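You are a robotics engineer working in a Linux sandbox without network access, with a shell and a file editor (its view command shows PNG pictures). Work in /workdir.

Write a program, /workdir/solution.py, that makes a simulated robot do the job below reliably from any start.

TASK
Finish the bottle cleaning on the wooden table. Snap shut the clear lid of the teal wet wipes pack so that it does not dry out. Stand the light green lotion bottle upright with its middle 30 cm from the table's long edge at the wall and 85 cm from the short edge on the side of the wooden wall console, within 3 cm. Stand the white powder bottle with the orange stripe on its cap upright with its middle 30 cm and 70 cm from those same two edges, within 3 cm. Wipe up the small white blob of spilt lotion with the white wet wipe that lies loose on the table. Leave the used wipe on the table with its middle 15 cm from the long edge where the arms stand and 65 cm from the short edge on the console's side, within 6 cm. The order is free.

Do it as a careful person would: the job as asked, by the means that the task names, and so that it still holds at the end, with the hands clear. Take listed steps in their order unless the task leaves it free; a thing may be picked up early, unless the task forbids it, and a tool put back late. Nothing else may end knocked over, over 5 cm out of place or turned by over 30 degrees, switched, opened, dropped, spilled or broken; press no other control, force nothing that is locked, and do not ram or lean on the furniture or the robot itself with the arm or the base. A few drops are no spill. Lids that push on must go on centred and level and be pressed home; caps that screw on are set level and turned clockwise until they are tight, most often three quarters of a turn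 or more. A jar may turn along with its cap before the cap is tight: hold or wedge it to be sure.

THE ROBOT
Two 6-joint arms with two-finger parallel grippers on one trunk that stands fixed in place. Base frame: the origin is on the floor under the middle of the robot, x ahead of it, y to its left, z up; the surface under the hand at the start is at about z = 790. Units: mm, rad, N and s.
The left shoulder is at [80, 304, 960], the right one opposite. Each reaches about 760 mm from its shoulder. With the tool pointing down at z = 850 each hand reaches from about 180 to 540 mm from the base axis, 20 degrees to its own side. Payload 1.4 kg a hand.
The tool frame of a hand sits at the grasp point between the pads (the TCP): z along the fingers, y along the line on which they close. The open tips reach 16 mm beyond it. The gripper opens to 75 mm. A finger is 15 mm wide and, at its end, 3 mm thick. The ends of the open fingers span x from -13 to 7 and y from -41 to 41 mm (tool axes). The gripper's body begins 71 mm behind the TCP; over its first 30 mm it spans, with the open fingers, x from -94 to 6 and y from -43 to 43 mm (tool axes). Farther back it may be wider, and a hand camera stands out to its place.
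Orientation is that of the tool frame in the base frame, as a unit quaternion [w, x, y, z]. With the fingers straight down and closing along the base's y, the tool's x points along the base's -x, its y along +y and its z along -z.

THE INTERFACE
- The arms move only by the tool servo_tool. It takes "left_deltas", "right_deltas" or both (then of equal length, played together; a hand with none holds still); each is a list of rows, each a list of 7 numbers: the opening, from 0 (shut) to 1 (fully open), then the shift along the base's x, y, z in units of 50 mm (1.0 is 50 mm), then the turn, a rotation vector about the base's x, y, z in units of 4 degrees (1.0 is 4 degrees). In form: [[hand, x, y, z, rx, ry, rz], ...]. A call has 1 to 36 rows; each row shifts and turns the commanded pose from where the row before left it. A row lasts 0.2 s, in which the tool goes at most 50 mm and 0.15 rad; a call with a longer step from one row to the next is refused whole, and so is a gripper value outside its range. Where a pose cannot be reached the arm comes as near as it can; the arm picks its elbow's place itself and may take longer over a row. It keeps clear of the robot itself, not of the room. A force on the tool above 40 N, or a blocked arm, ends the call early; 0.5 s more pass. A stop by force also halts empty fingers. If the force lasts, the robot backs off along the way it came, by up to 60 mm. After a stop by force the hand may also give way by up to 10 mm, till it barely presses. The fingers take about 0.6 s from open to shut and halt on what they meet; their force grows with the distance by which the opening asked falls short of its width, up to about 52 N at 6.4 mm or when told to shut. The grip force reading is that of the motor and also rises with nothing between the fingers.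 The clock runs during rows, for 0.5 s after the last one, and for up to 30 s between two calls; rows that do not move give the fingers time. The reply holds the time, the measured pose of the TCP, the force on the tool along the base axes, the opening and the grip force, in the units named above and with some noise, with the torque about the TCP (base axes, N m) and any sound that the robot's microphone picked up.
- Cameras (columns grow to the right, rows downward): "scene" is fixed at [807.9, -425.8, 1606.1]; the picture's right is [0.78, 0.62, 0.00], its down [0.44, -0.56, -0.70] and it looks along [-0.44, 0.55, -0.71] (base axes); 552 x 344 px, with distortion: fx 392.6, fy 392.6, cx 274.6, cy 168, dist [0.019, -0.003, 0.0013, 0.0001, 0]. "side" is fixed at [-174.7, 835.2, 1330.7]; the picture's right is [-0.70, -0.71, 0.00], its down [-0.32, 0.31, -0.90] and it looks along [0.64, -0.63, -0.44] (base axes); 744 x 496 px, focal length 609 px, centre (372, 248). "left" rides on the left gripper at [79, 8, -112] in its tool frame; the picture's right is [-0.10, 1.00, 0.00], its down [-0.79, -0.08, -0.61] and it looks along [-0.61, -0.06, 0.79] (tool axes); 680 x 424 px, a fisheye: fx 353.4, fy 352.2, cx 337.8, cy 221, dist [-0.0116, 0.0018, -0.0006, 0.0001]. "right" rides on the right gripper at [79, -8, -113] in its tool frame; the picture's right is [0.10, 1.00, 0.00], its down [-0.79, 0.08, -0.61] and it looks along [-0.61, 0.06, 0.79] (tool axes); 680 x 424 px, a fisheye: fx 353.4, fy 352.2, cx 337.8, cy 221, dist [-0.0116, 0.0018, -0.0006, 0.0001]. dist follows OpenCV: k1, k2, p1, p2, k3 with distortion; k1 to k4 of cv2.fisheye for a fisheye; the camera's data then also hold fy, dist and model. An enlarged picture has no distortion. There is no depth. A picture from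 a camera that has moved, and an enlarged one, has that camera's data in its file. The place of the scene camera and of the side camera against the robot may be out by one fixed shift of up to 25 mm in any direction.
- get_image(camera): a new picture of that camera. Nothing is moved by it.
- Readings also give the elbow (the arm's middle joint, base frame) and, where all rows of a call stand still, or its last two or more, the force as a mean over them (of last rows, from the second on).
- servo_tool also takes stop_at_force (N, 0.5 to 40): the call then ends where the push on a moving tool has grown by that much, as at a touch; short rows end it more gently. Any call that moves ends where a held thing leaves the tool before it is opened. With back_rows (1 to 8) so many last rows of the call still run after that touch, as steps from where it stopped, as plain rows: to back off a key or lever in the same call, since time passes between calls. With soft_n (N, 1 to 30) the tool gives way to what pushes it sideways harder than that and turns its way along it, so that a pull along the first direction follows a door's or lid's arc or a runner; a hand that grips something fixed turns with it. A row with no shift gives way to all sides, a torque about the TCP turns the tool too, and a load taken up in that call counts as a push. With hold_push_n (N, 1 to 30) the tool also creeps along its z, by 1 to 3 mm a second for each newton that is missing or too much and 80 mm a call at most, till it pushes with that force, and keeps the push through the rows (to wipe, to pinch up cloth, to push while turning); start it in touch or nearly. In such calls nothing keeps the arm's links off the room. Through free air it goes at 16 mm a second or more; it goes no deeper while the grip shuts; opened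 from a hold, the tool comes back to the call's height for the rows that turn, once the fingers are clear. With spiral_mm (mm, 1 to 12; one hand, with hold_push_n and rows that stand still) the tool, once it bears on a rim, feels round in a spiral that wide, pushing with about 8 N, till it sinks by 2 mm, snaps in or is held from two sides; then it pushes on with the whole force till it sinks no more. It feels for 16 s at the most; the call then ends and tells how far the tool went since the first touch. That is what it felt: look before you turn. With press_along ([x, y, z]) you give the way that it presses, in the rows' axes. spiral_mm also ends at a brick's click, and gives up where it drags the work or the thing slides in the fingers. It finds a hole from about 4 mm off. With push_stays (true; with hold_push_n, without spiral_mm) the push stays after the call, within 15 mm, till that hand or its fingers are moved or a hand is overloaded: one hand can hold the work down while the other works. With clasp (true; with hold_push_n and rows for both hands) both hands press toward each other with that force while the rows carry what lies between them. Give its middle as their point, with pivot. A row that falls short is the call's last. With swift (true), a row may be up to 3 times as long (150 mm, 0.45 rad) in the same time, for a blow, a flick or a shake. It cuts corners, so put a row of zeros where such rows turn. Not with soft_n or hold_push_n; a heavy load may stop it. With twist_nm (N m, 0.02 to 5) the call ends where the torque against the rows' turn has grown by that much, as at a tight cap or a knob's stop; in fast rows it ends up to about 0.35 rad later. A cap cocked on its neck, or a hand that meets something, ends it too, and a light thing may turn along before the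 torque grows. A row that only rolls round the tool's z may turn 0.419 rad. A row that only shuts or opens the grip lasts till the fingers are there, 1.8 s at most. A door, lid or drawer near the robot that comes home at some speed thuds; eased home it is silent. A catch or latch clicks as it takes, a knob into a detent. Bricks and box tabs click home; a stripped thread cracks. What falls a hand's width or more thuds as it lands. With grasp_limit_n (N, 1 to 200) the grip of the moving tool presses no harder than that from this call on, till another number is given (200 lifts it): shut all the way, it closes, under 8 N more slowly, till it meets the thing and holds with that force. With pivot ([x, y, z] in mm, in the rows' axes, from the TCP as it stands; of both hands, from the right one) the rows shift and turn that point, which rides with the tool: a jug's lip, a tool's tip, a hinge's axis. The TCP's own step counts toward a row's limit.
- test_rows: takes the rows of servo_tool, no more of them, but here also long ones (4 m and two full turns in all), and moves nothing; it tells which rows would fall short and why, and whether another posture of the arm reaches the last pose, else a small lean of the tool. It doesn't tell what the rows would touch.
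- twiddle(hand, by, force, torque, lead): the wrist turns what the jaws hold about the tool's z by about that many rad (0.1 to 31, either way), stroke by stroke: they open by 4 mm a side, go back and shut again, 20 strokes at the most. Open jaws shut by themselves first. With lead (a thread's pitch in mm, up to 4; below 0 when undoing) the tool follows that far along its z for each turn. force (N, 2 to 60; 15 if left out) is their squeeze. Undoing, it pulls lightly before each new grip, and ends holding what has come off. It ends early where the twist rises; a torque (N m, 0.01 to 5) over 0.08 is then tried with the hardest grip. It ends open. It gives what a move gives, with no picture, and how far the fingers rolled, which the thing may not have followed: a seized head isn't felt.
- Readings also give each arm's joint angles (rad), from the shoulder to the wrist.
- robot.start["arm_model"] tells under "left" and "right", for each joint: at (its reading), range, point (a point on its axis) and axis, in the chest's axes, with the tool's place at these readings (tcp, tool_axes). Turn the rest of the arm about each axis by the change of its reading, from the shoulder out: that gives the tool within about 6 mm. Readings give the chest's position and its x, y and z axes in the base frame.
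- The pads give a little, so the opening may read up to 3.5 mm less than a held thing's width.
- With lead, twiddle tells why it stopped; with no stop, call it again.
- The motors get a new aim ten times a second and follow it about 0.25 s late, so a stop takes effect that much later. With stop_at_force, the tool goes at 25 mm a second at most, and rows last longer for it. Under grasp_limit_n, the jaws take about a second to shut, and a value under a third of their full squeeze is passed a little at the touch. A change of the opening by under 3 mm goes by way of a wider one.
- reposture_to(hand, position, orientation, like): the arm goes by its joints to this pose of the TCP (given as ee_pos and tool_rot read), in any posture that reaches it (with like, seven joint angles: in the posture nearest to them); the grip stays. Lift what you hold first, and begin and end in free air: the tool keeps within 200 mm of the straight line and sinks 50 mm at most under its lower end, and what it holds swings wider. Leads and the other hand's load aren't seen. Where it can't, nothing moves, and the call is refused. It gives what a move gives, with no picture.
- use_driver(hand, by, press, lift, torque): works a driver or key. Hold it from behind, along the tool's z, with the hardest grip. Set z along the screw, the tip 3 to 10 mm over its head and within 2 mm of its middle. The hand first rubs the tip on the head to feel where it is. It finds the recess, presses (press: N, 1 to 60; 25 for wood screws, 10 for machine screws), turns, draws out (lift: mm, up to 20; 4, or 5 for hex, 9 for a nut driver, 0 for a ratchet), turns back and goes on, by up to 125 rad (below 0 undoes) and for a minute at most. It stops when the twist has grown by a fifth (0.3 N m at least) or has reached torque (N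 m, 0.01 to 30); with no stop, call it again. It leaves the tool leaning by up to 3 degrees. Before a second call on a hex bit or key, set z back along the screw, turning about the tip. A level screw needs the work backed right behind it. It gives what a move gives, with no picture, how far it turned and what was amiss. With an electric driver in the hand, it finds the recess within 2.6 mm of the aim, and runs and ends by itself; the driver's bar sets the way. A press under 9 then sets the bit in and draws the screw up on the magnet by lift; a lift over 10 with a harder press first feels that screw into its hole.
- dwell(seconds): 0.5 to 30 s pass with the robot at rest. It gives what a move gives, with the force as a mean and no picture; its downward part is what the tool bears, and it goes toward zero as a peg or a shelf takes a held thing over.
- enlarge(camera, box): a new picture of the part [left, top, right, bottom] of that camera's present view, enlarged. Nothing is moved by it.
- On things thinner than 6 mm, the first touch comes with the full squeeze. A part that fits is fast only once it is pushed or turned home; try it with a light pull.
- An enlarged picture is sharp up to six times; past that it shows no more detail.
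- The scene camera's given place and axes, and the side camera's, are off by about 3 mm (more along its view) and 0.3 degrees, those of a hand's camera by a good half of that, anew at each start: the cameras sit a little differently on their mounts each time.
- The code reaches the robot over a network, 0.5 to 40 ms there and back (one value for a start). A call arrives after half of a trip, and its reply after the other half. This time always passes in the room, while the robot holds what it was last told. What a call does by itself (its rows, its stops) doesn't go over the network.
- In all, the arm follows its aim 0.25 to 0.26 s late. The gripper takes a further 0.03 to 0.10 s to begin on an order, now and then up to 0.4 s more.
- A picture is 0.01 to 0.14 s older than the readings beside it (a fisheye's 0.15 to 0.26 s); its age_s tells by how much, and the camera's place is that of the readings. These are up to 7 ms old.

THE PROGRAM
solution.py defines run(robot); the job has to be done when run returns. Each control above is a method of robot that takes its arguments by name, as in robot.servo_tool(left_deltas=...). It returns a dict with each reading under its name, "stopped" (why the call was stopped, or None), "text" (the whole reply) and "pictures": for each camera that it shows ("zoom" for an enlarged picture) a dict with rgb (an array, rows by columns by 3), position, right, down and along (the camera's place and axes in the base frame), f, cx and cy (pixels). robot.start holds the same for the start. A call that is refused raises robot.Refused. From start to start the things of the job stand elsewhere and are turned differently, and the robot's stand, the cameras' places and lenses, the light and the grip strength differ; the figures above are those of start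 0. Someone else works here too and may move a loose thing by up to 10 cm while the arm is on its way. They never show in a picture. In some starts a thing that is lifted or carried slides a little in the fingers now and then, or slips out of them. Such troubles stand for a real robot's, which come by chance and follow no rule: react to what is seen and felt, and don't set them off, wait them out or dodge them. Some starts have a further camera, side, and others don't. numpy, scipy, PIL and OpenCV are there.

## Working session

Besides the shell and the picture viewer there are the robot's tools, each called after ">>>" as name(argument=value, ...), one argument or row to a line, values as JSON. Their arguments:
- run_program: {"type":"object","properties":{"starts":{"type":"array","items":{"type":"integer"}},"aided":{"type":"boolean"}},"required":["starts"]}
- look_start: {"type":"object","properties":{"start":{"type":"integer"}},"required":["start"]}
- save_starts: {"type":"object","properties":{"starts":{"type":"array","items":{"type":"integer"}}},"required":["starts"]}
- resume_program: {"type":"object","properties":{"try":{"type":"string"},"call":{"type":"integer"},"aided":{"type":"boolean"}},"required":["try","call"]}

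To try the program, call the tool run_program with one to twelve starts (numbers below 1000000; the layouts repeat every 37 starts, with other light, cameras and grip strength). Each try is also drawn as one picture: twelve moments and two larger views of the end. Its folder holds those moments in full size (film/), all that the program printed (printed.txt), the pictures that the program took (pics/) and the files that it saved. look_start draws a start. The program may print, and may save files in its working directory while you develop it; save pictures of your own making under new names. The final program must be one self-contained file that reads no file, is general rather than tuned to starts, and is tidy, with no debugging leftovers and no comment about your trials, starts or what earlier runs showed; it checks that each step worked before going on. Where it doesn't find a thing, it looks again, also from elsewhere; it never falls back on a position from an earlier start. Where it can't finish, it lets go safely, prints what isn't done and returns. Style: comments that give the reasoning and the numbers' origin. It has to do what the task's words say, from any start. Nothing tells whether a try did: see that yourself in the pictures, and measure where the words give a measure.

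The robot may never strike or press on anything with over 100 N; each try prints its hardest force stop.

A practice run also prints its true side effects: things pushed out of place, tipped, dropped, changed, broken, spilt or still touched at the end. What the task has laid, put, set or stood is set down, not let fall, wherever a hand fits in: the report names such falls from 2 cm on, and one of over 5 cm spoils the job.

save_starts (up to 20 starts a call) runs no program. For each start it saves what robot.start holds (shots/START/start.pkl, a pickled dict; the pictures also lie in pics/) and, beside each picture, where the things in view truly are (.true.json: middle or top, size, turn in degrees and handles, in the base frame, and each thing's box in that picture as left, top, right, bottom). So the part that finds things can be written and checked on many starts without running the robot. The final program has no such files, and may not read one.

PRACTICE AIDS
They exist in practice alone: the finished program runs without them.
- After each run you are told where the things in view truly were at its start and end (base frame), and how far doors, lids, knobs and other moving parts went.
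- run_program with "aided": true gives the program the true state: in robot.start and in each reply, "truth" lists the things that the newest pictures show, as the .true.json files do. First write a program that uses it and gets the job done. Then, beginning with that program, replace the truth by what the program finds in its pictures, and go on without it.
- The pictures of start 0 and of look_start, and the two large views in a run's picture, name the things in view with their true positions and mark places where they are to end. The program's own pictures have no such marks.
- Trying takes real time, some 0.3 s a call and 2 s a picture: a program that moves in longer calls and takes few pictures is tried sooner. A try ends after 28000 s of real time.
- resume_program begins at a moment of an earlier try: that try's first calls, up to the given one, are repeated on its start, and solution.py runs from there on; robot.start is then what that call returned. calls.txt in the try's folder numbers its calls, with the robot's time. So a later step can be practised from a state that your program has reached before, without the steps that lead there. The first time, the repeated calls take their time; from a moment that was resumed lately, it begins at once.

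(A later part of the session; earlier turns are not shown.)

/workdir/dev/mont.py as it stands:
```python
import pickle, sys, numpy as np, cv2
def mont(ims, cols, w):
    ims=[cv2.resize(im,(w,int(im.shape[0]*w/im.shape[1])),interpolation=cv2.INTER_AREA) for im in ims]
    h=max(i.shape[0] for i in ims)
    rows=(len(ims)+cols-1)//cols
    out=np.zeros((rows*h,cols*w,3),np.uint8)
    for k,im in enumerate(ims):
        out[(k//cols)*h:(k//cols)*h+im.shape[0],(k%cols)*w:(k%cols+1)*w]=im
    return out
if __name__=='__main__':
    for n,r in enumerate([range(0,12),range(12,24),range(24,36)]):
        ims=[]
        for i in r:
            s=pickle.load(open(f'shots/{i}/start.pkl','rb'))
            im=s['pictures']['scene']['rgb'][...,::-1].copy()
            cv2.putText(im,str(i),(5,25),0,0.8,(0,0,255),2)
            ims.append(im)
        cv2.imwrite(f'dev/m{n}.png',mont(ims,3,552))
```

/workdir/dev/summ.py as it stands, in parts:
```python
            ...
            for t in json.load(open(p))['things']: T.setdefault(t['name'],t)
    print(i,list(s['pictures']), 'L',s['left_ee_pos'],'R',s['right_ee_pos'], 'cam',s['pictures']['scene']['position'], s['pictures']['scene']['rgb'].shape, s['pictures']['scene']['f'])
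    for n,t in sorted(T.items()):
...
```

View /workdir/dev/m0.png

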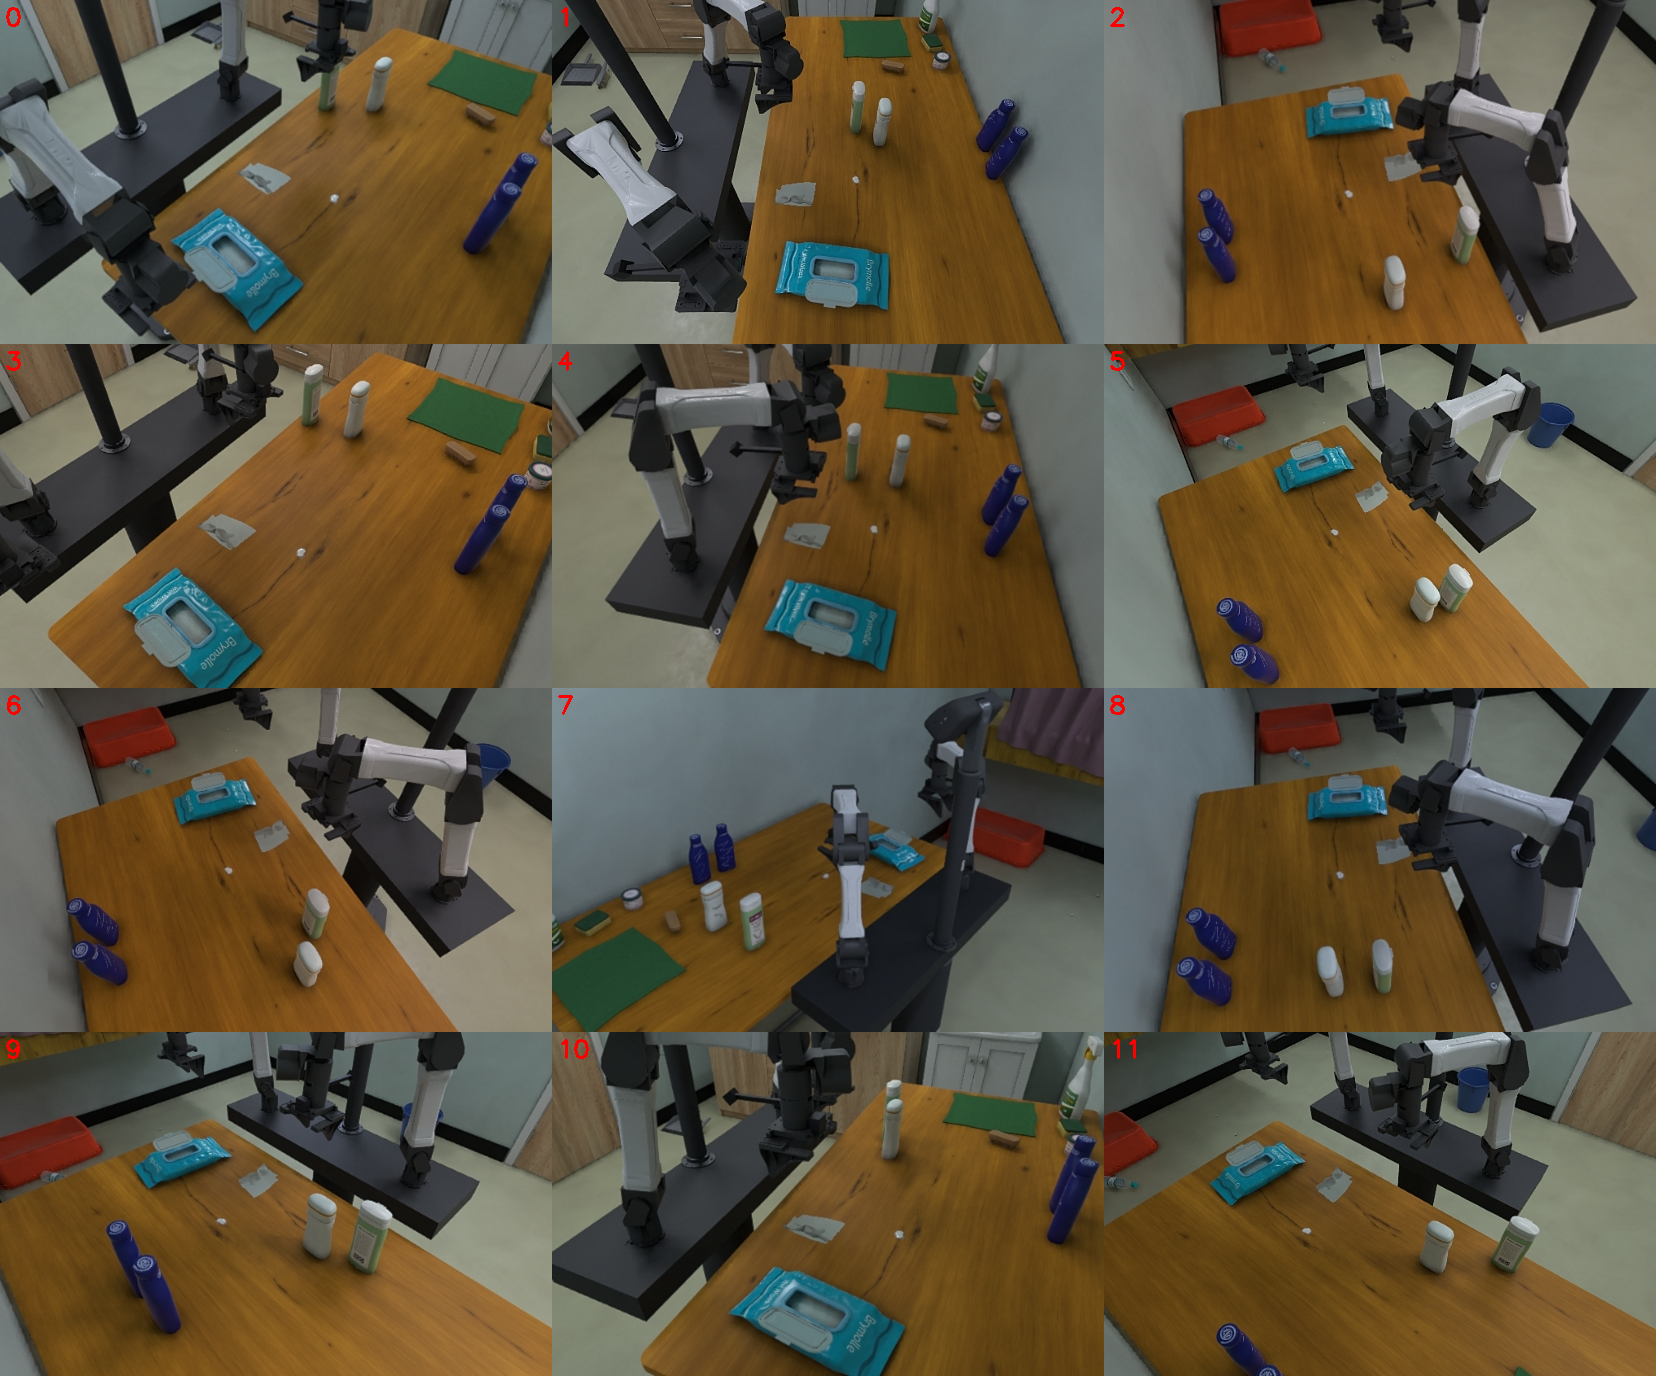

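View /workdir/dev/m1.png

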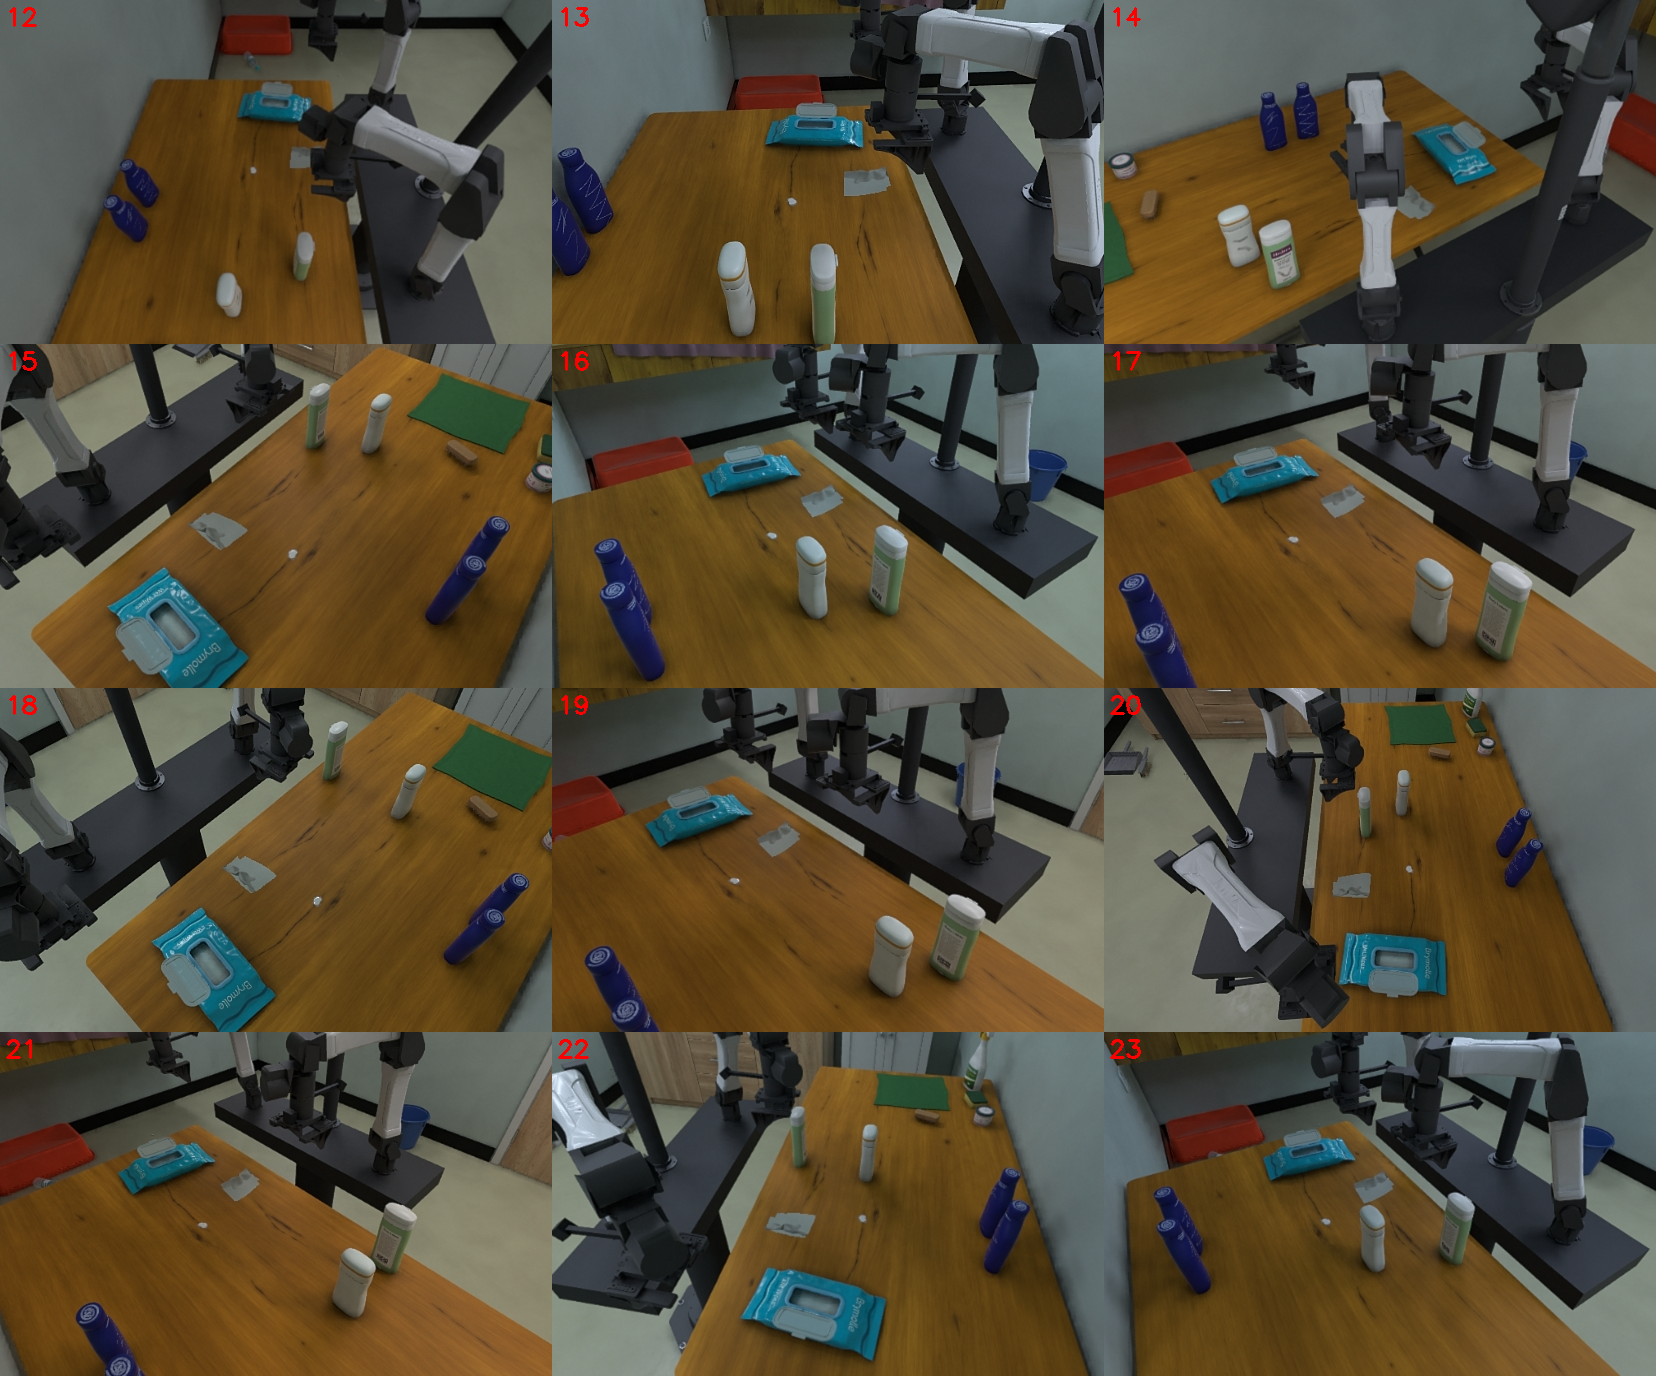

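```bash
cd /workdir; cat > dev/summ2.py <<'EOF'
import pickle, json, glob, os, numpy as np
for i in range(40):
    s=pickle.load(open(f'shots/{i}/start.pkl','rb'))
    T={}
    for c in s['pictures']:
        p=f'shots/{i}/pics/000_{c}.true.json'
        if os.path.exists(p):
            for t in json.load(open(p))['things']: T.setdefault(t['name'],t)
    tb=np.array(T['wooden table']['top'][:2])
    g=lambda n: (np.array(T[n]['centre'][:2]).astype(int).tolist() if n in T else None)
    r=lambda n: ((np.array(T[n]['centre'][:2])-tb).astype(int).tolist() if n in T else None)
    print(i,len(s['pictures']),tb, 'lot',g('lotion bottle'),T['lotion bottle']['yaw'],'pow',g('powder bottle'),T['powder bottle']['yaw'],'wipe',r('wet wipe'),'pack',r('wet wipes pack'),T['wet wipes pack']['yaw'],T['wipes lid']['now'], set(T)-{'lotion bottle','powder bottle','wet wipe','wet wipes pack','wipes lid','wooden table','flip lid','bottle cap'})
EOF
python3 dev/summ2.py
```

```text
0 4 [600. 450.] lot [281, 527] -90.0 pow [407, 623] -90.0 wipe [-276, -316] pack [-153, -558] -7.0 163.2 set()
1 4 [650. 150.] lot [577, 136] -90.0 pow [660, 77] -90.0 wipe [-276, -316] pack [-153, -558] -7.0 163.2 set()
2 4 [600. 150.] lot [271, 176] -90.0 pow [482, 248] -90.0 wipe [-276, -316] pack [-153, -558] -7.0 163.2 set()
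3 4 [650. 300.] lot [291, 506] -90.0 pow [434, 539] -90.0 wipe [-276, -316] pack [-153, -558] -7.0 163.2 set()
4 4 [600. 200.] lot [417, 176] -90.0 pow [570, 173] -90.0 wipe [-276, -316] pack [-153, -558] -7.0 163.2 set()
5 4 [600. 350.] lot [357, 494] -90.0 pow [438, 473] -90.0 wipe [-276, -316] pack [-153, -558] -7.0 163.2 set()
6 4 [650. 150.] lot [432, 195] -90.0 pow [515, 295] -90.0 wipe [-276, -316] pack [-153, -558] -7.0 163.2 set()
7 4 [600. 150.] lot [425, 343] -90.0 pow [592, 370] -90.0 wipe [-276, -316] pack [-153, -558] -7.0 163.2 set()
8 4 [600. 150.] lot [460, 242] -90.0 pow [580, 223] -90.0 wipe [-276, -316] pack [-153, -558] -7.0 163.2 set()
9 4 [600. 250.] lot [357, 353] -90.0 pow [404, 247] -90.0 wipe [-276, -316] pack [-153, -558] -7.0 163.2 set()
10 4 [600. 250.] lot [353, 464] -90.0 pow [388, 359] -90.0 wipe [-276, -316] pack [-153, -558] -7.0 163.2 set()
11 4 [650. 200.] lot [311, 469] -90.0 pow [434, 311] -90.0 wipe [-276, -316] pack [-153, -558] -7.0 163.2 set()
12 4 [600. 150.] lot [364, 239] -90.0 pow [546, 333] -90.0 wipe [-276, -316] pack [-153, -558] -7.0 163.2 set()
13 4 [600. 150.] lot [464, 253] -90.0 pow [607, 219] -90.0 wipe [-276, -316] pack [-153, -558] -7.0 163.2 set()
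14 4 [650. 300.] lot [324, 402] -90.0 pow [440, 460] -90.0 wipe [-276, -316] pack [-153, -558] -7.0 163.2 set()
15 4 [600. 150.] lot [330, 266] -90.0 pow [473, 354] -90.0 wipe [-276, -316] pack [-153, -558] -7.0 163.2 set()
16 4 [600. 200.] lot [418, 278] -90.0 pow [547, 206] -90.0 wipe [-276, -316] pack [-153, -558] -7.0 163.2 set()
17 4 [600. 150.] lot [383, 408] -90.0 pow [456, 312] -90.0 wipe [-276, -316] pack [-153, -558] -7.0 163.2 set()
18 4 [650. 300.] lot [308, 455] -90.0 pow [567, 465] -90.0 wipe [-276, -316] pack [-153, -558] -7.0 163.2 set()
19 4 [600. 150.] lot [344, 422] -90.0 pow [462, 360] -90.0 wipe [-276, -316] pack [-153, -558] -7.0 163.2 set()
20 4 [600. 150.] lot [374, 73] -90.0 pow [511, 172] -90.0 wipe [-276, -316] pack [-153, -558] -7.0 163.2 set()
21 4 [650. 300.] lot [322, 485] -90.0 pow [482, 491] -90.0 wipe [-276, -316] pack [-153, -558] -7.0 163.2 set()
22 4 [650. 200.] lot [335, 177] -90.0 pow [559, 146] -90.0 wipe [-276, -316] pack [-153, -558] -7.0 163.2 set()
23 4 [600. 150.] lot [294, 173] -90.0 pow [475, 91] -90.0 wipe [-276, -316] pack [-153, -558] -7.0 163.2 set()
24 4 [600. 250.] lot [331, 414] -90.0 pow [395, 377] -90.0 wipe [-276, -316] pack [-153, -558] -7.0 163.2 set()
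25 4 [650. 200.] lot [437, 278] -90.0 pow [617, 138] -90.0 wipe [-276, -316] pack [-153, -558] -7.0 163.2 set()
26 4 [650. 200.] lot [429, 87] -90.0 pow [489, 36] -90.0 wipe [-276, -316] pack [-153, -558] -7.0 163.2 set()
27 4 [650. 100.] lot [472, 12] -90.0 pow [520, 124] -90.0 wipe [-276, -316] pack [-153, -558] -7.0 163.2 set()
28 4 [600. 150.] lot [338, 8] -90.0 pow [560, 43] -90.0 wipe [-276, -316] pack [-153, -558] -7.0 163.2 set()
29 4 [600. 150.] lot [310, 165] -90.0 pow [395, 161] -90.0 wipe [-276, -316] pack [-153, -558] -7.0 163.2 set()
30 4 [600. 200.] lot [280, 75] -90.0 pow [403, 168] -90.0 wipe [-276, -316] pack [-153, -558] -7.0 163.2 set()
31 4 [600. 150.] lot [381, 144] -90.0 pow [490, 199] -90.0 wipe [-276, -316] pack [-153, -558] -7.0 163.2 set()
32 4 [600. 150.] lot [392, 403] -90.0 pow [512, 423] -90.0 wipe [-276, -316] pack [-153, -558] -7.0 163.2 set()
33 4 [600. 200.] lot [363, 106] -90.0 pow [451, 153] -90.0 wipe [-276, -316] pack [-153, -558] -7.0 163.2 set()
34 4 [600. 200.] lot [385, 159] -90.0 pow [541, 111] -90.0 wipe [-276, -316] pack [-153, -558] -7.0 163.2 set()
35 4 [650. 200.] lot [442, 220] -90.0 pow [608, 196] -90.0 wipe [-276, -316] pack [-153, -558] -7.0 163.2 set()
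36 4 [650. 200.] lot [310, 164] -90.0 pow [516, 282] -90.0 wipe [-276, -316] pack [-153, -558] -7.0 163.2 set()
37 4 [600. 450.] lot [281, 527] -90.0 pow [407, 623] -90.0 wipe [-276, -316] pack [-153, -558] -7.0 163.2 set()
38 4 [650. 150.] lot [577, 136] -90.0 pow [660, 77] -90.0 wipe [-276, -316] pack [-153, -558] -7.0 163.2 set()
39 4 [600. 150.] lot [271, 176] -90.0 pow [482, 248] -90.0 wipe [-276, -316] pack [-153, -558] -7.0 163.2 set()
```

```bash
cd /workdir; cat > dev/mont2.py <<'EOF'
import pickle, sys, numpy as np, cv2
from mont import mont
ims=[]
for i in [1,2,3,5,7,9,13,20,27]:
    s=pickle.load(open(f'shots/{i}/start.pkl','rb'))
    im=s['pictures']['side']['rgb'][...,::-1].copy()
    cv2.putText(im,str(i),(5,25),0,0.8,(0,0,255),2)
    ims.append(im)
cv2.imwrite('dev/m3.png',mont(ims,3,520))
for i in range(40):
    s=pickle.load(open(f'shots/{i}/start.pkl','rb'))
    p=s['pictures']['side'];q=s['pictures']['scene']
    print(i,q['position'],q['f'],p['position'],p['f'],p['rgb'].shape, s['pictures']['left']['f'])
EOF
python3 dev/mont2.py
```

```text
0 [ 807.9 -425.8 1606.1] 392.6 [-174.7  835.2 1330.7] 608.6 (496, 744, 3) 353.4
1 [ 480.2 -672.  1676.2] 314.4 [-148.3 -769.1 1133.8] 681.4 (496, 744, 3) 353.4
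2 [ 637.1  681.5 1928. ] 449.0 [ 732.4  703.9 1244.4] 681.4 (496, 744, 3) 353.4
3 [ 869.5 -461.5 1642.3] 411.5 [-100.4  841.9 1098.5] 681.4 (496, 744, 3) 353.4
4 [ 504.5 -705.2 1614.9] 345.1 [ -266.3 -1120.4  1192.3] 681.4 (496, 744, 3) 353.4
5 [ 683.8  625.6 1661.9] 290.2 [-317.  1066.6 1329.2] 681.4 (496, 744, 3) 353.4
6 [ 679.6  436.1 1664.9] 304.6 [ 664.3 -930.8 1205.1] 678.0 (496, 744, 3) 353.4
7 [-510.1 1032.9 1844.2] 467.7 [-149.   604.7 1295.7] 598.8 (496, 744, 3) 353.4
8 [ 516.7  469.6 1669.1] 318.5 [ 400.7 -982.7 1241. ] 681.4 (496, 744, 3) 353.4
9 [ 873.7  584.1 1489.6] 341.5 [-758.7  998.  1632.5] 681.4 (496, 744, 3) 353.4
10 [ 657.9 -741.2 1430.8] 410.8 [-123.3  793.9 1172.2] 681.4 (496, 744, 3) 353.4
11 [ 915.   488.7 1647.6] 339.7 [ 844.1  875.1 1097.8] 680.7 (496, 744, 3) 353.4
12 [ 432.8  481.6 1664.5] 287.5 [ 715.9 1076.6 1330.4] 681.4 (496, 744, 3) 353.4
13 [ 485.7  660.1 1462.5] 402.4 [ -287.8 -1154.1  1158.7] 681.4 (496, 744, 3) 353.4
14 [-385.9  584.9 1752.2] 467.7 [ 832.9  841.9 1205.6] 681.4 (496, 744, 3) 353.4
15 [ 814.6 -534.3 1604.7] 392.0 [ 597.4  793.7 1189.6] 681.4 (496, 744, 3) 353.4
16 [ 788.2  642.6 1416.9] 364.7 [-102.8 -819.4 1156.2] 681.4 (496, 744, 3) 353.4
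17 [ 835.8  640.4 1443.9] 403.5 [  684.9 -1211.8  1368.1] 681.4 (496, 744, 3) 353.4
18 [ 807.2 -386.8 1704.4] 384.0 [-103.5  715.5 1252.7] 605.8 (496, 744, 3) 353.4
19 [ 854.7  603.8 1501.5] 390.6 [-567.4 -839.5 1220.2] 681.4 (496, 744, 3) 353.4
20 [ 388.7 -626.8 1704.6] 307.1 [ 843.4  686.5 1114.3] 681.4 (496, 744, 3) 353.4
21 [ 890.3  678.1 1502.8] 340.0 [ -20.9 1234.  1142.2] 681.4 (496, 744, 3) 353.4
22 [ 599.5 -785.8 1550.6] 370.1 [-403.7 -986.6 1260.6] 681.4 (496, 744, 3) 353.4
23 [ 734.9  564.9 1493.9] 339.9 [ -593.9 -1338.4  1438.2] 681.4 (496, 744, 3) 353.4
24 [ 409.3  697.  1555.6] 329.4 [ 599.7 -821.9 1309.8] 644.4 (496, 744, 3) 353.4
25 [ 796.7 -548.7 1671. ] 400.8 [ 438.1 -942.  1256.9] 681.4 (496, 744, 3) 353.4
26 [ 588.2  550.3 1640.2] 321.6 [-120.5 -793.8 1104.1] 681.4 (496, 744, 3) 353.4
27 [ 407.4  478.4 1621.1] 375.2 [ 899.2  636.5 1102.7] 681.4 (496, 744, 3) 353.4
28 [ 685.8  712.4 1885.9] 449.3 [ -555.5 -1299.2  1567.3] 681.4 (496, 744, 3) 353.4
29 [ 774.8 -530.6 1678.8] 394.7 [-951.9 -992.3 1337.5] 681.4 (496, 744, 3) 353.4
30 [ 502.9  635.5 1557.8] 355.8 [  678.5 -1234.9  1427.6] 681.4 (496, 744, 3) 353.4
31 [ 403.7  674.7 1446.7] 439.9 [ -283.2 -1149.1  1139.2] 681.4 (496, 744, 3) 353.4
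32 [ 433.4  689.3 1586.1] 308.1 [ 530.8 -904.2 1279.4] 607.5 (496, 744, 3) 353.4
33 [ 355.1 -930.2 1246.3] 467.7 [ -779.5 -1120.7  1472.7] 681.4 (496, 744, 3) 353.4
34 [ 749.6 -729.7 1486.1] 419.4 [ 304.5  779.8 1331. ] 619.7 (496, 744, 3) 353.4
35 [ 844.9 -548.1 1670.8] 424.9 [ 902.7  728.9 1102.1] 681.4 (496, 744, 3) 353.4
36 [ 823.3  446.2 1642.2] 304.1 [ 887.3  734.  1119.8] 681.4 (496, 744, 3) 353.4
37 [ 869.4  843.5 1476.8] 355.5 [-216.1  834.9 1254.6] 616.1 (496, 744, 3) 353.4
38 [ 605.   438.5 1684.8] 307.4 [ -146.6 -1177.4  1248.5] 681.4 (496, 744, 3) 353.4
39 [ 843.6  451.8 1543. ] 331.9 [ 870.8 -866.8 1155.9] 644.5 (496, 744, 3) 353.4
```

View /workdir/dev/m3.png

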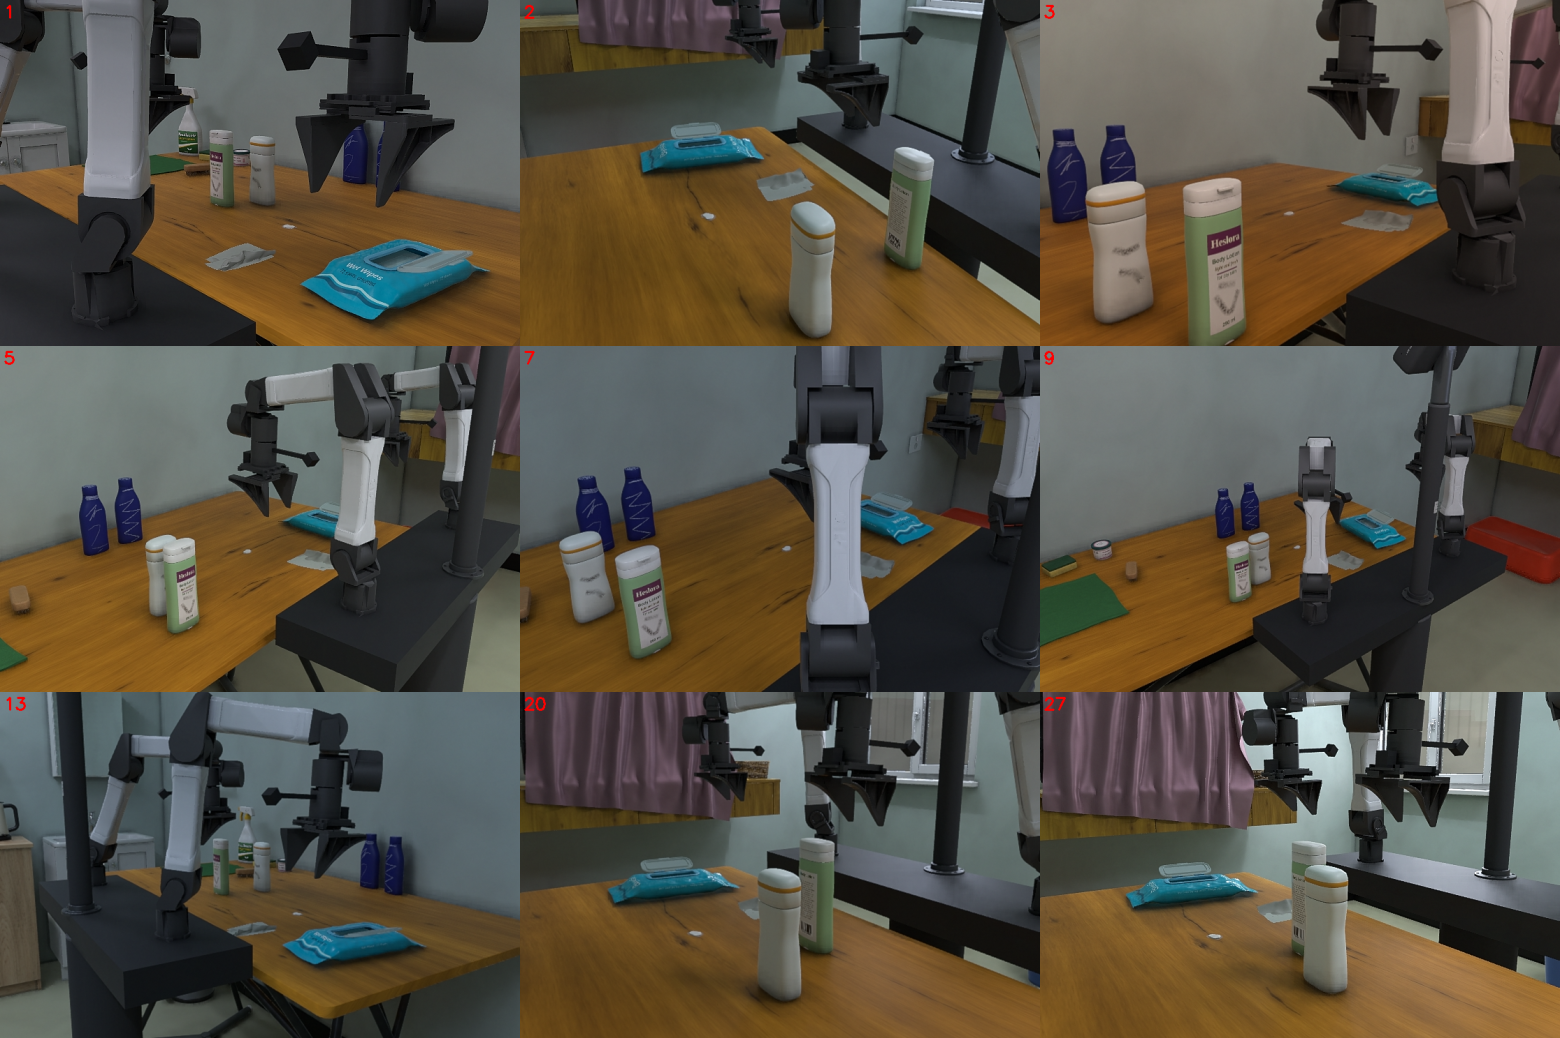

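```bash
cd /workdir
cat > dev/common.py <<'EOF'
import pickle, json, os, numpy as np, cv2
from scipy.spatial.transform import Rotation as Rot
np.set_printoptions(precision=2,suppress=True,linewidth=160)
def load(i):
    s=pickle.load(open(f'/workdir/shots/{i}/start.pkl','rb'))
    T={}
    for c in s['pictures']:
        p=f'/workdir/shots/{i}/pics/000_{c}.true.json'
        if os.path.exists(p):
            for t in json.load(open(p))['things']: T.setdefault(t['name'],t)
    return s,T
def project(p,X):
    X=np.asarray(X,float)
    R=np.array([p['right'],p['down'],p['along']],float)
    c=(X-np.array(p['position']))@R.T
    m=p.get('model')
    if m=='fisheye':
        r=np.hypot(c[...,0],c[...,1]); th=np.arctan2(r,c[...,2]); k=p['dist']
        td=th*(1+k[0]*th**2+k[1]*th**4+k[2]*th**6+k[3]*th**8)
        x=c[...,0]/np.maximum(r,1e-9)*td; y=c[...,1]/np.maximum(r,1e-9)*td
    else:
        x=c[...,0]/c[...,2]; y=c[...,1]/c[...,2]
        if m=='radial':
            k1,k2,p1,p2,k3=p['dist']; r2=x*x+y*y; f=1+k1*r2+k2*r2*r2+k3*r2**3
            x,y=x*f+2*p1*x*y+p2*(r2+2*x*x), y*f+p1*(r2+2*y*y)+2*p2*x*y
    return np.stack([p['f']*x+p['cx'],p.get('fy',p['f'])*y+p['cy']],-1)
def ortho(p,x0,x1,y0,y1,z=790,res=2):
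    xs=np.arange(x1,x0,-res); ys=np.arange(y1,y0,-res)
    X,Y=np.meshgrid(xs,ys,indexing='ij')
    uv=project(p,np.stack([X,Y,np.full_like(X,z)],-1)).astype(np.float32)
    return cv2.remap(p['rgb'],uv[...,0],uv[...,1],cv2.INTER_LINEAR)
def mont(ims, cols, w):
    ims=[cv2.resize(im,(w,int(im.shape[0]*w/im.shape[1])),interpolation=cv2.INTER_AREA if im.shape[1]>w else cv2.INTER_CUBIC) for im in ims]
    h=max(i.shape[0] for i in ims)
    rows=(len(ims)+cols-1)//cols
    out=np.zeros((rows*h,cols*w,3),np.uint8)
    for k,im in enumerate(ims):
        out[(k//cols)*h:(k//cols)*h+im.shape[0],(k%cols)*w:(k%cols+1)*w]=im
    return out
EOF
cat > dev/o1.py <<'EOF'
from common import *
ims=[]
for i in [1,2,3,6]:
    s,T=load(i); cx,cy,_=T['wooden table']['top']
    for c in ['scene','left','right']:
        im=ortho(s['pictures'][c],cx-500,cx+500,cy-850,cy+500,res=2.5)[...,::-1].copy()
        f=lambda x,y:(int((cy+500-y)/2.5),int((cx+500-x)/2.5))
        cv2.rectangle(im,f(cx+400,cy+750),f(cx-400,cy-750),(0,0,255),1)
        for n in ['lotion bottle','powder bottle','wet wipe','wet wipes pack']:
            cv2.circle(im,f(*T[n]['centre'][:2]),3,(255,0,255),1)
        ims.append(im)
cv2.imwrite('/workdir/dev/o1.png',mont(ims,3,540))
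EOF
cd dev; python3 o1.py
```

```text
(no output)
```

View /workdir/dev/o1.png

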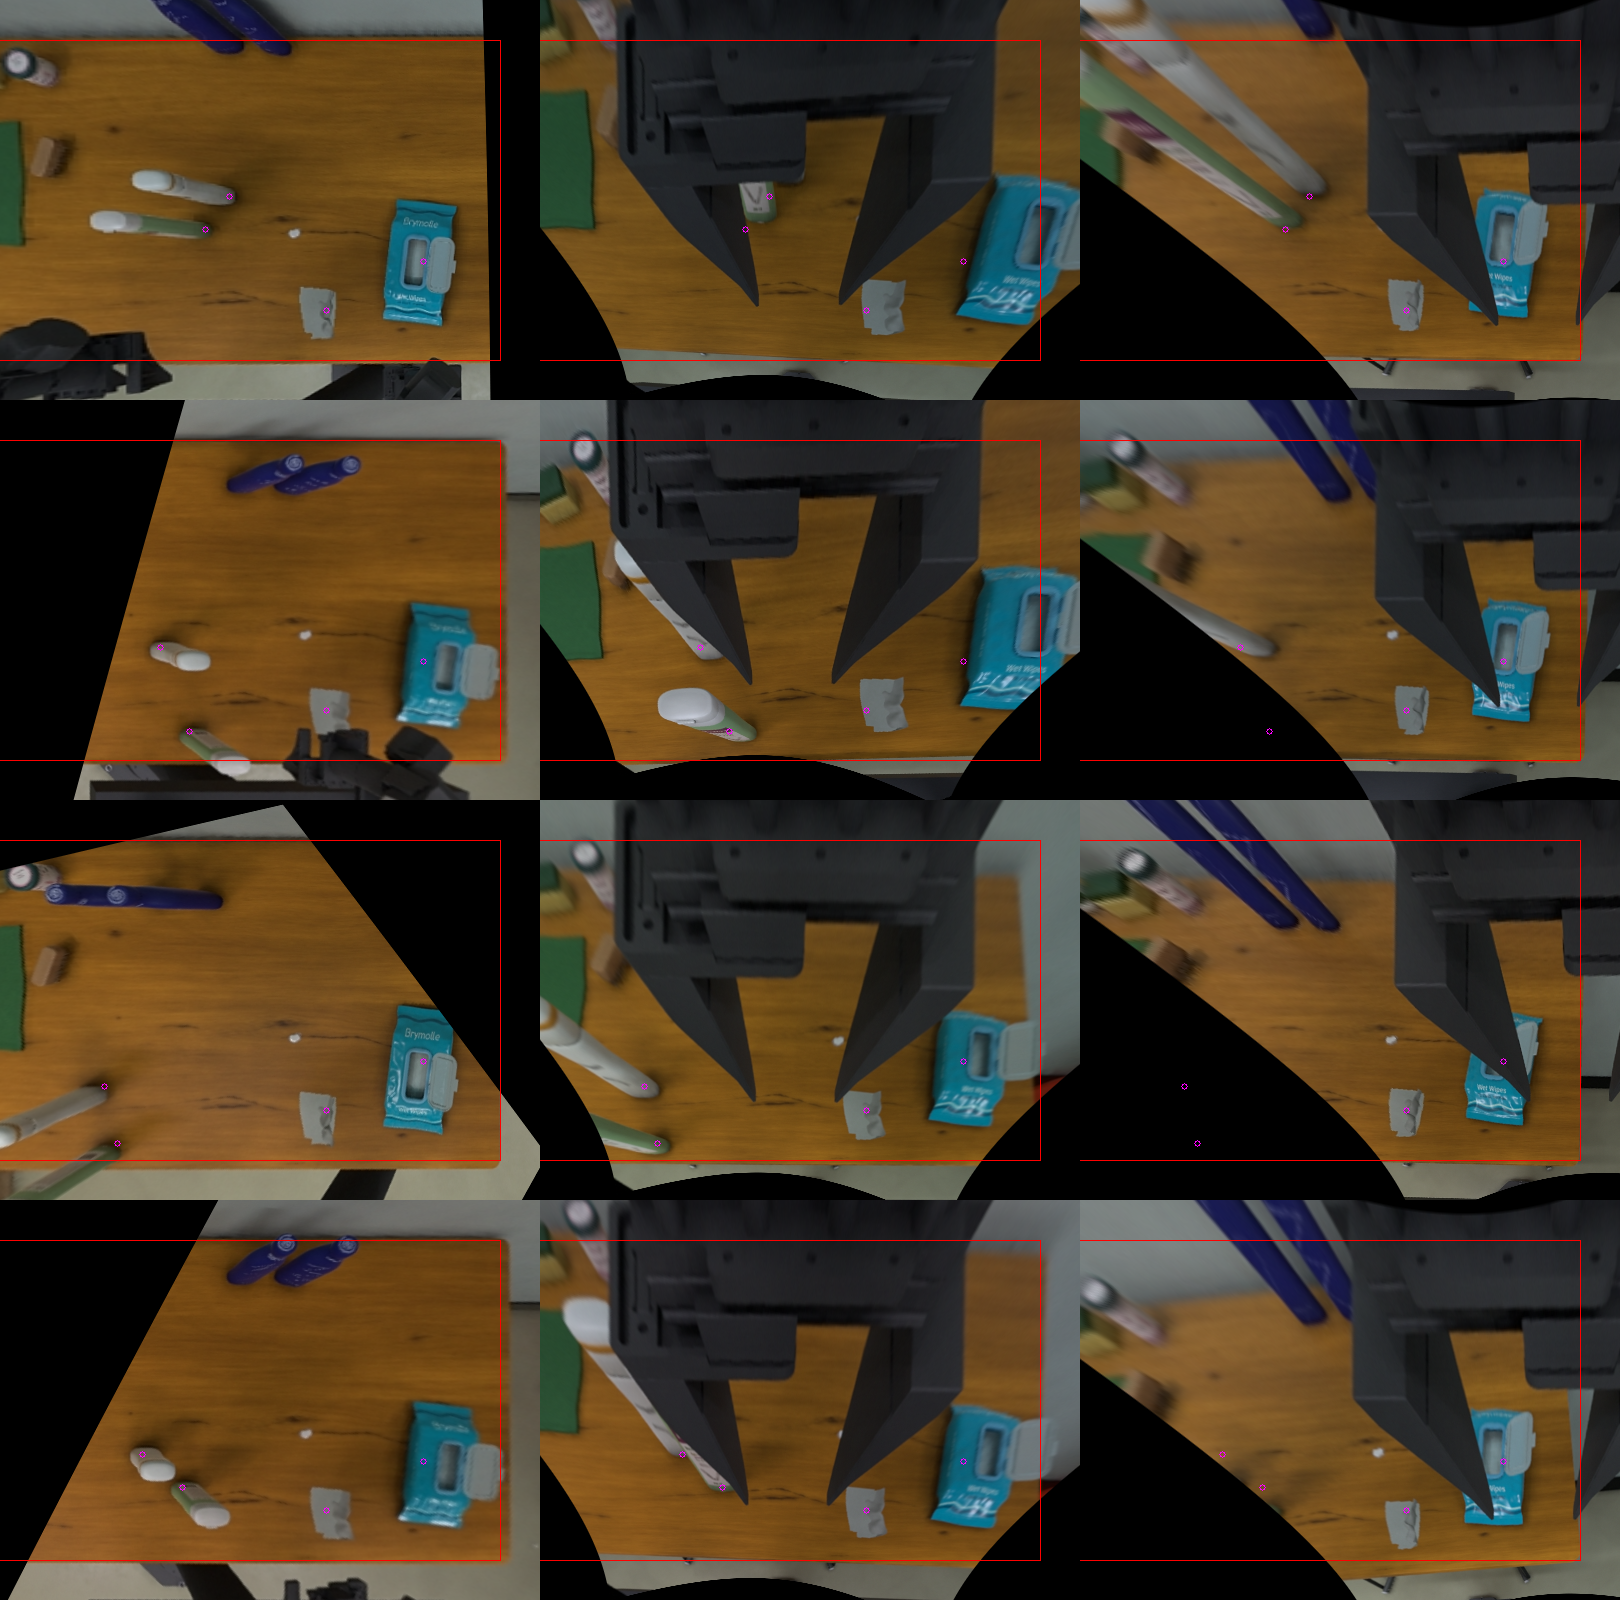

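```bash
cd /workdir/dev; cat > kin.py <<'EOF'
from common import *
class Arm:
    def __init__(s,start,hand):
        m=start['arm_model'][hand]; k=[0,1,3,4,5,6]
        s.k=k; s.at=np.array(m['at'])[k]; s.lim=np.array(m['range'])[k]
        C=np.array(start['chest axes']).T; c=np.array(start['chest position'])
        s.pt=np.array(m['point'])[k]@C.T+c; s.ax=np.array(m['axis'])[k]@C.T
        s.ax/=np.linalg.norm(s.ax,axis=1)[:,None]
        s.tcp=C@np.array(m['tcp'])+c; s.R=Rot.from_matrix(C@np.array(m['tool_axes']).T).as_matrix()
    def fk(s,q,full=False):
        R=np.eye(3); t=np.zeros(3); P=[];A=[]
        for i in range(6):
            a=R@s.ax[i]; p=R@s.pt[i]+t; P.append(p);A.append(a)
            Ri=Rot.from_rotvec(a*(q[i]-s.at[i])).as_matrix()
            R=Ri@R; t=Ri@(t-p)+p
        p=R@s.tcp+t; Rt=R@s.R
        return (p,Rt,np.array(P),np.array(A)) if full else (p,Rt)
    def ik(s,p,R,q0,margin=0.0):
        q=np.array(q0,float)
        for it in range(60):
            pp,RR,P,A=s.fk(q,True)
            e=np.r_[p-pp,200*Rot.from_matrix(R@RR.T).as_rotvec()]
            if np.linalg.norm(e)<0.05: break
            J=np.r_[np.cross(A,pp-P).T,200*A.T]
            dq=np.linalg.solve(J.T@J+25*np.eye(6),J.T@e)
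            dq*=min(1,0.4/np.abs(dq).max())
            q=np.clip(q+dq,s.lim[:,0]+margin,s.lim[:,1]-margin)
        return q,np.linalg.norm(e)
def toolR(az,pitch,roll=0):
    # az: heading of the fingers; pitch: 90 = straight down, 0 = level
    R0=np.array([[-1,0,0],[0,1,0],[0,0,-1.]])
    return Rot.from_euler('z',az,degrees=True).as_matrix()@Rot.from_euler('y',-(90-pitch),degrees=True).as_matrix()@R0@Rot.from_euler('z',roll,degrees=True).as_matrix()
if __name__=='__main__':
    s,T=load(0)
    for h in ['left','right']:
        a=Arm(s,h)
        p,R,P,A=a.fk(np.array([0,0,np.pi/2,np.pi/2,np.pi/2,0]),True); print(p);print(R);print(P);print(A)
    a=Arm(s,'left')
    for z in (810,900,940):
      for pitch in (90,75,60,45,30,15,0):
        ok=[]
        q=a.at
        for x in range(150,900,10):
            q1,e=a.ik(np.array([x,300,z]),toolR(0,pitch),q)
            if e<1: ok.append(x);q=q1
        print(z,pitch,min(ok),max(ok))
EOF
python3 kin.py
```

```text
[ 281.06  300.27 1043.64]
[[-1. -0.  0.]
 [-0.  1. -0.]
 [-0. -0. -1.]]
[[  60.    300.3   919.  ]
 [  79.99  300.26  959.9 ]
 [  80.    300.27 1223.9 ]
 [ 325.04  300.3  1283.85]
 [ 364.51  300.26 1209.9 ]
 [ 325.03  300.33 1174.55]]
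[[ 0.  0. -1.]
 [-0.  1.  0.]
 [-0.  1. -0.]
 [-0.  1. -0.]
 [ 1.  0.  0.]
 [-0.  0.  1.]]
[ 280.95 -299.66 1043.52]
[[-1.  0.  0.]
 [ 0.  1. -0.]
 [-0. -0. -1.]]
[[  60.   -299.7   919.  ]
 [  80.   -299.68  959.9 ]
 [  80.   -299.67 1223.85]
 [ 324.94 -299.69 1283.92]
 [ 364.5  -299.75 1209.9 ]
 [ 324.97 -299.69 1174.62]]
[[ 0.  0.  1.]
 [ 0.  1.  0.]
 [ 0.  1. -0.]
 [ 0.  1. -0.]
 [-1.  0.  0.]
 [ 0. -0. -1.]]
810 90 150 540
810 75 150 600
810 60 190 670
810 45 290 730
810 30 360 780
810 15 470 810
810 0 620 820
900 90 150 510
900 75 150 580
900 60 150 650
900 45 170 710
900 30 240 770
900 15 380 810
900 0 530 830
940 90 150 480
940 75 150 560
940 60 150 630
940 45 150 700
940 30 220 760
940 15 280 810
940 0 410 830
```

```bash
cd /workdir; cat > dev/head.py <<'EOF'
import pickle, json, os, time, numpy as np, cv2
from scipy.spatial.transform import Rotation as Rot
np.set_printoptions(precision=2,suppress=True,linewidth=160)
EOF
sed -n '/^class Arm/,/^if __name__/p' dev/kin.py | head -n -1 >> dev/head.py
sed -n '/^def project/,/^def ortho/p' dev/common.py | head -n -1 >> dev/head.py
cat >> dev/head.py <<'EOF'
def quatR(q): return Rot.from_quat([q[1],q[2],q[3],q[0]]).as_matrix()
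class Rig:
    def __init__(s,robot):
        s.r=robot; s.last=robot.start; s.log=[]
        s.arm={h:Arm(robot.start,h) for h in('left','right')}
        s.cmd={h:(np.array(robot.start[h+'_ee_pos']),quatR(robot.start[h+'_tool_rot'])) for h in s.arm}
        s.grip={h:1.0 for h in s.arm}
    def call(s,name,tag='',**k):
        r=getattr(s.r,name)(**k); s.log.append((name,tag,k,r))
        if 'left_ee_pos' in r: s.last=r
        return r
    def q(s,h): return np.array(s.last[h+'_joint angles'])[[0,1,3,4,5,6]]
    def pose(s,h): return np.array(s.last[h+'_ee_pos']),quatR(s.last[h+'_tool_rot'])
    def rows(s,h,poses,frm=None):
        p,R=frm or s.cmd[h]; rows=[]
        for p1,R1 in poses:
            rows.append([s.grip[h],*((p1-p)/50),*(Rot.from_matrix(R1@R.T).as_rotvec()/np.radians(4))]); p,R=p1,R1
        s.cmd[h]=(p,R); return [[float(v) for v in r] for r in rows]
    def line(s,h,p1,R1=None,step=35,frm=None):
        p,R=frm or s.cmd[h]; p1=np.array(p1,float); R1=R if R1 is None else R1
        w=Rot.from_matrix(R1@R.T).as_rotvec()
        n=int(max(1,np.ceil(np.linalg.norm(p1-p)/step),np.ceil(np.linalg.norm(w)/0.12)))
        return [(p+(p1-p)*i/n,Rot.from_rotvec(w*i/n).as_matrix()@R) for i in range(1,n+1)]
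    def save(s,name='log.pkl'): pickle.dump((s.r.start,s.log),open(name,'wb'))
EOF
cat dev/head.py > solution.py; cat >> solution.py <<'EOF'
def run(robot):
    g=Rig(robot); h='left'
    print([a for a in dir(robot) if not a.startswith('_')])
    def go(p,R,**k):
        t=time.time()
        r=g.call('servo_tool',left_deltas=g.rows(h,g.line(h,p,R)),**k)
        pp,RR=g.pose(h)
        print('go',np.array(p),'->',pp-p,np.degrees(Rot.from_matrix(RR@R.T).as_rotvec()),r['stopped'],list(r['pictures']),r['time_s'],round(time.time()-t,1),r['left_ft_force'])
        return r
    r=go([400,100,1050],toolR(0,70)); print(r['text']); print(list(r))
    for i in range(3):
        r=g.call('servo_tool',left_deltas=[[1,0,0,0,0,0,0]]); print(r['left_ee_pos'],r['time_s'])
    r=g.call('get_image',camera='left'); print(r['text'], list(r))
    r=g.call('enlarge',camera='scene',box=[100,100,200,170]); print(r['text'], list(r), {k:(v if k!='rgb' else v.shape) for k,v in r['pictures']['zoom'].items()})
    r=g.call('enlarge',camera='scene',box=[0,0,552,344]); print({k:(v if k!='rgb' else v.shape) for k,v in r['pictures']['zoom'].items()})
    r=g.call('enlarge',camera='left',box=[200,100,480,320]); print({k:(v if k!='rgb' else v.shape) for k,v in r['pictures']['zoom'].items()})
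    r=g.call('test_rows',left_deltas=[[1,8,0,0,0,0,0]]); print(r['text'],list(r))
    r=go([500,100,1050],toolR(-20,45))
    r=go([400,100,1050],toolR(0,70))
    r=g.call('dwell',seconds=1); print(r['text'])
    g.save()
EOF
```

```text
(no output)
```

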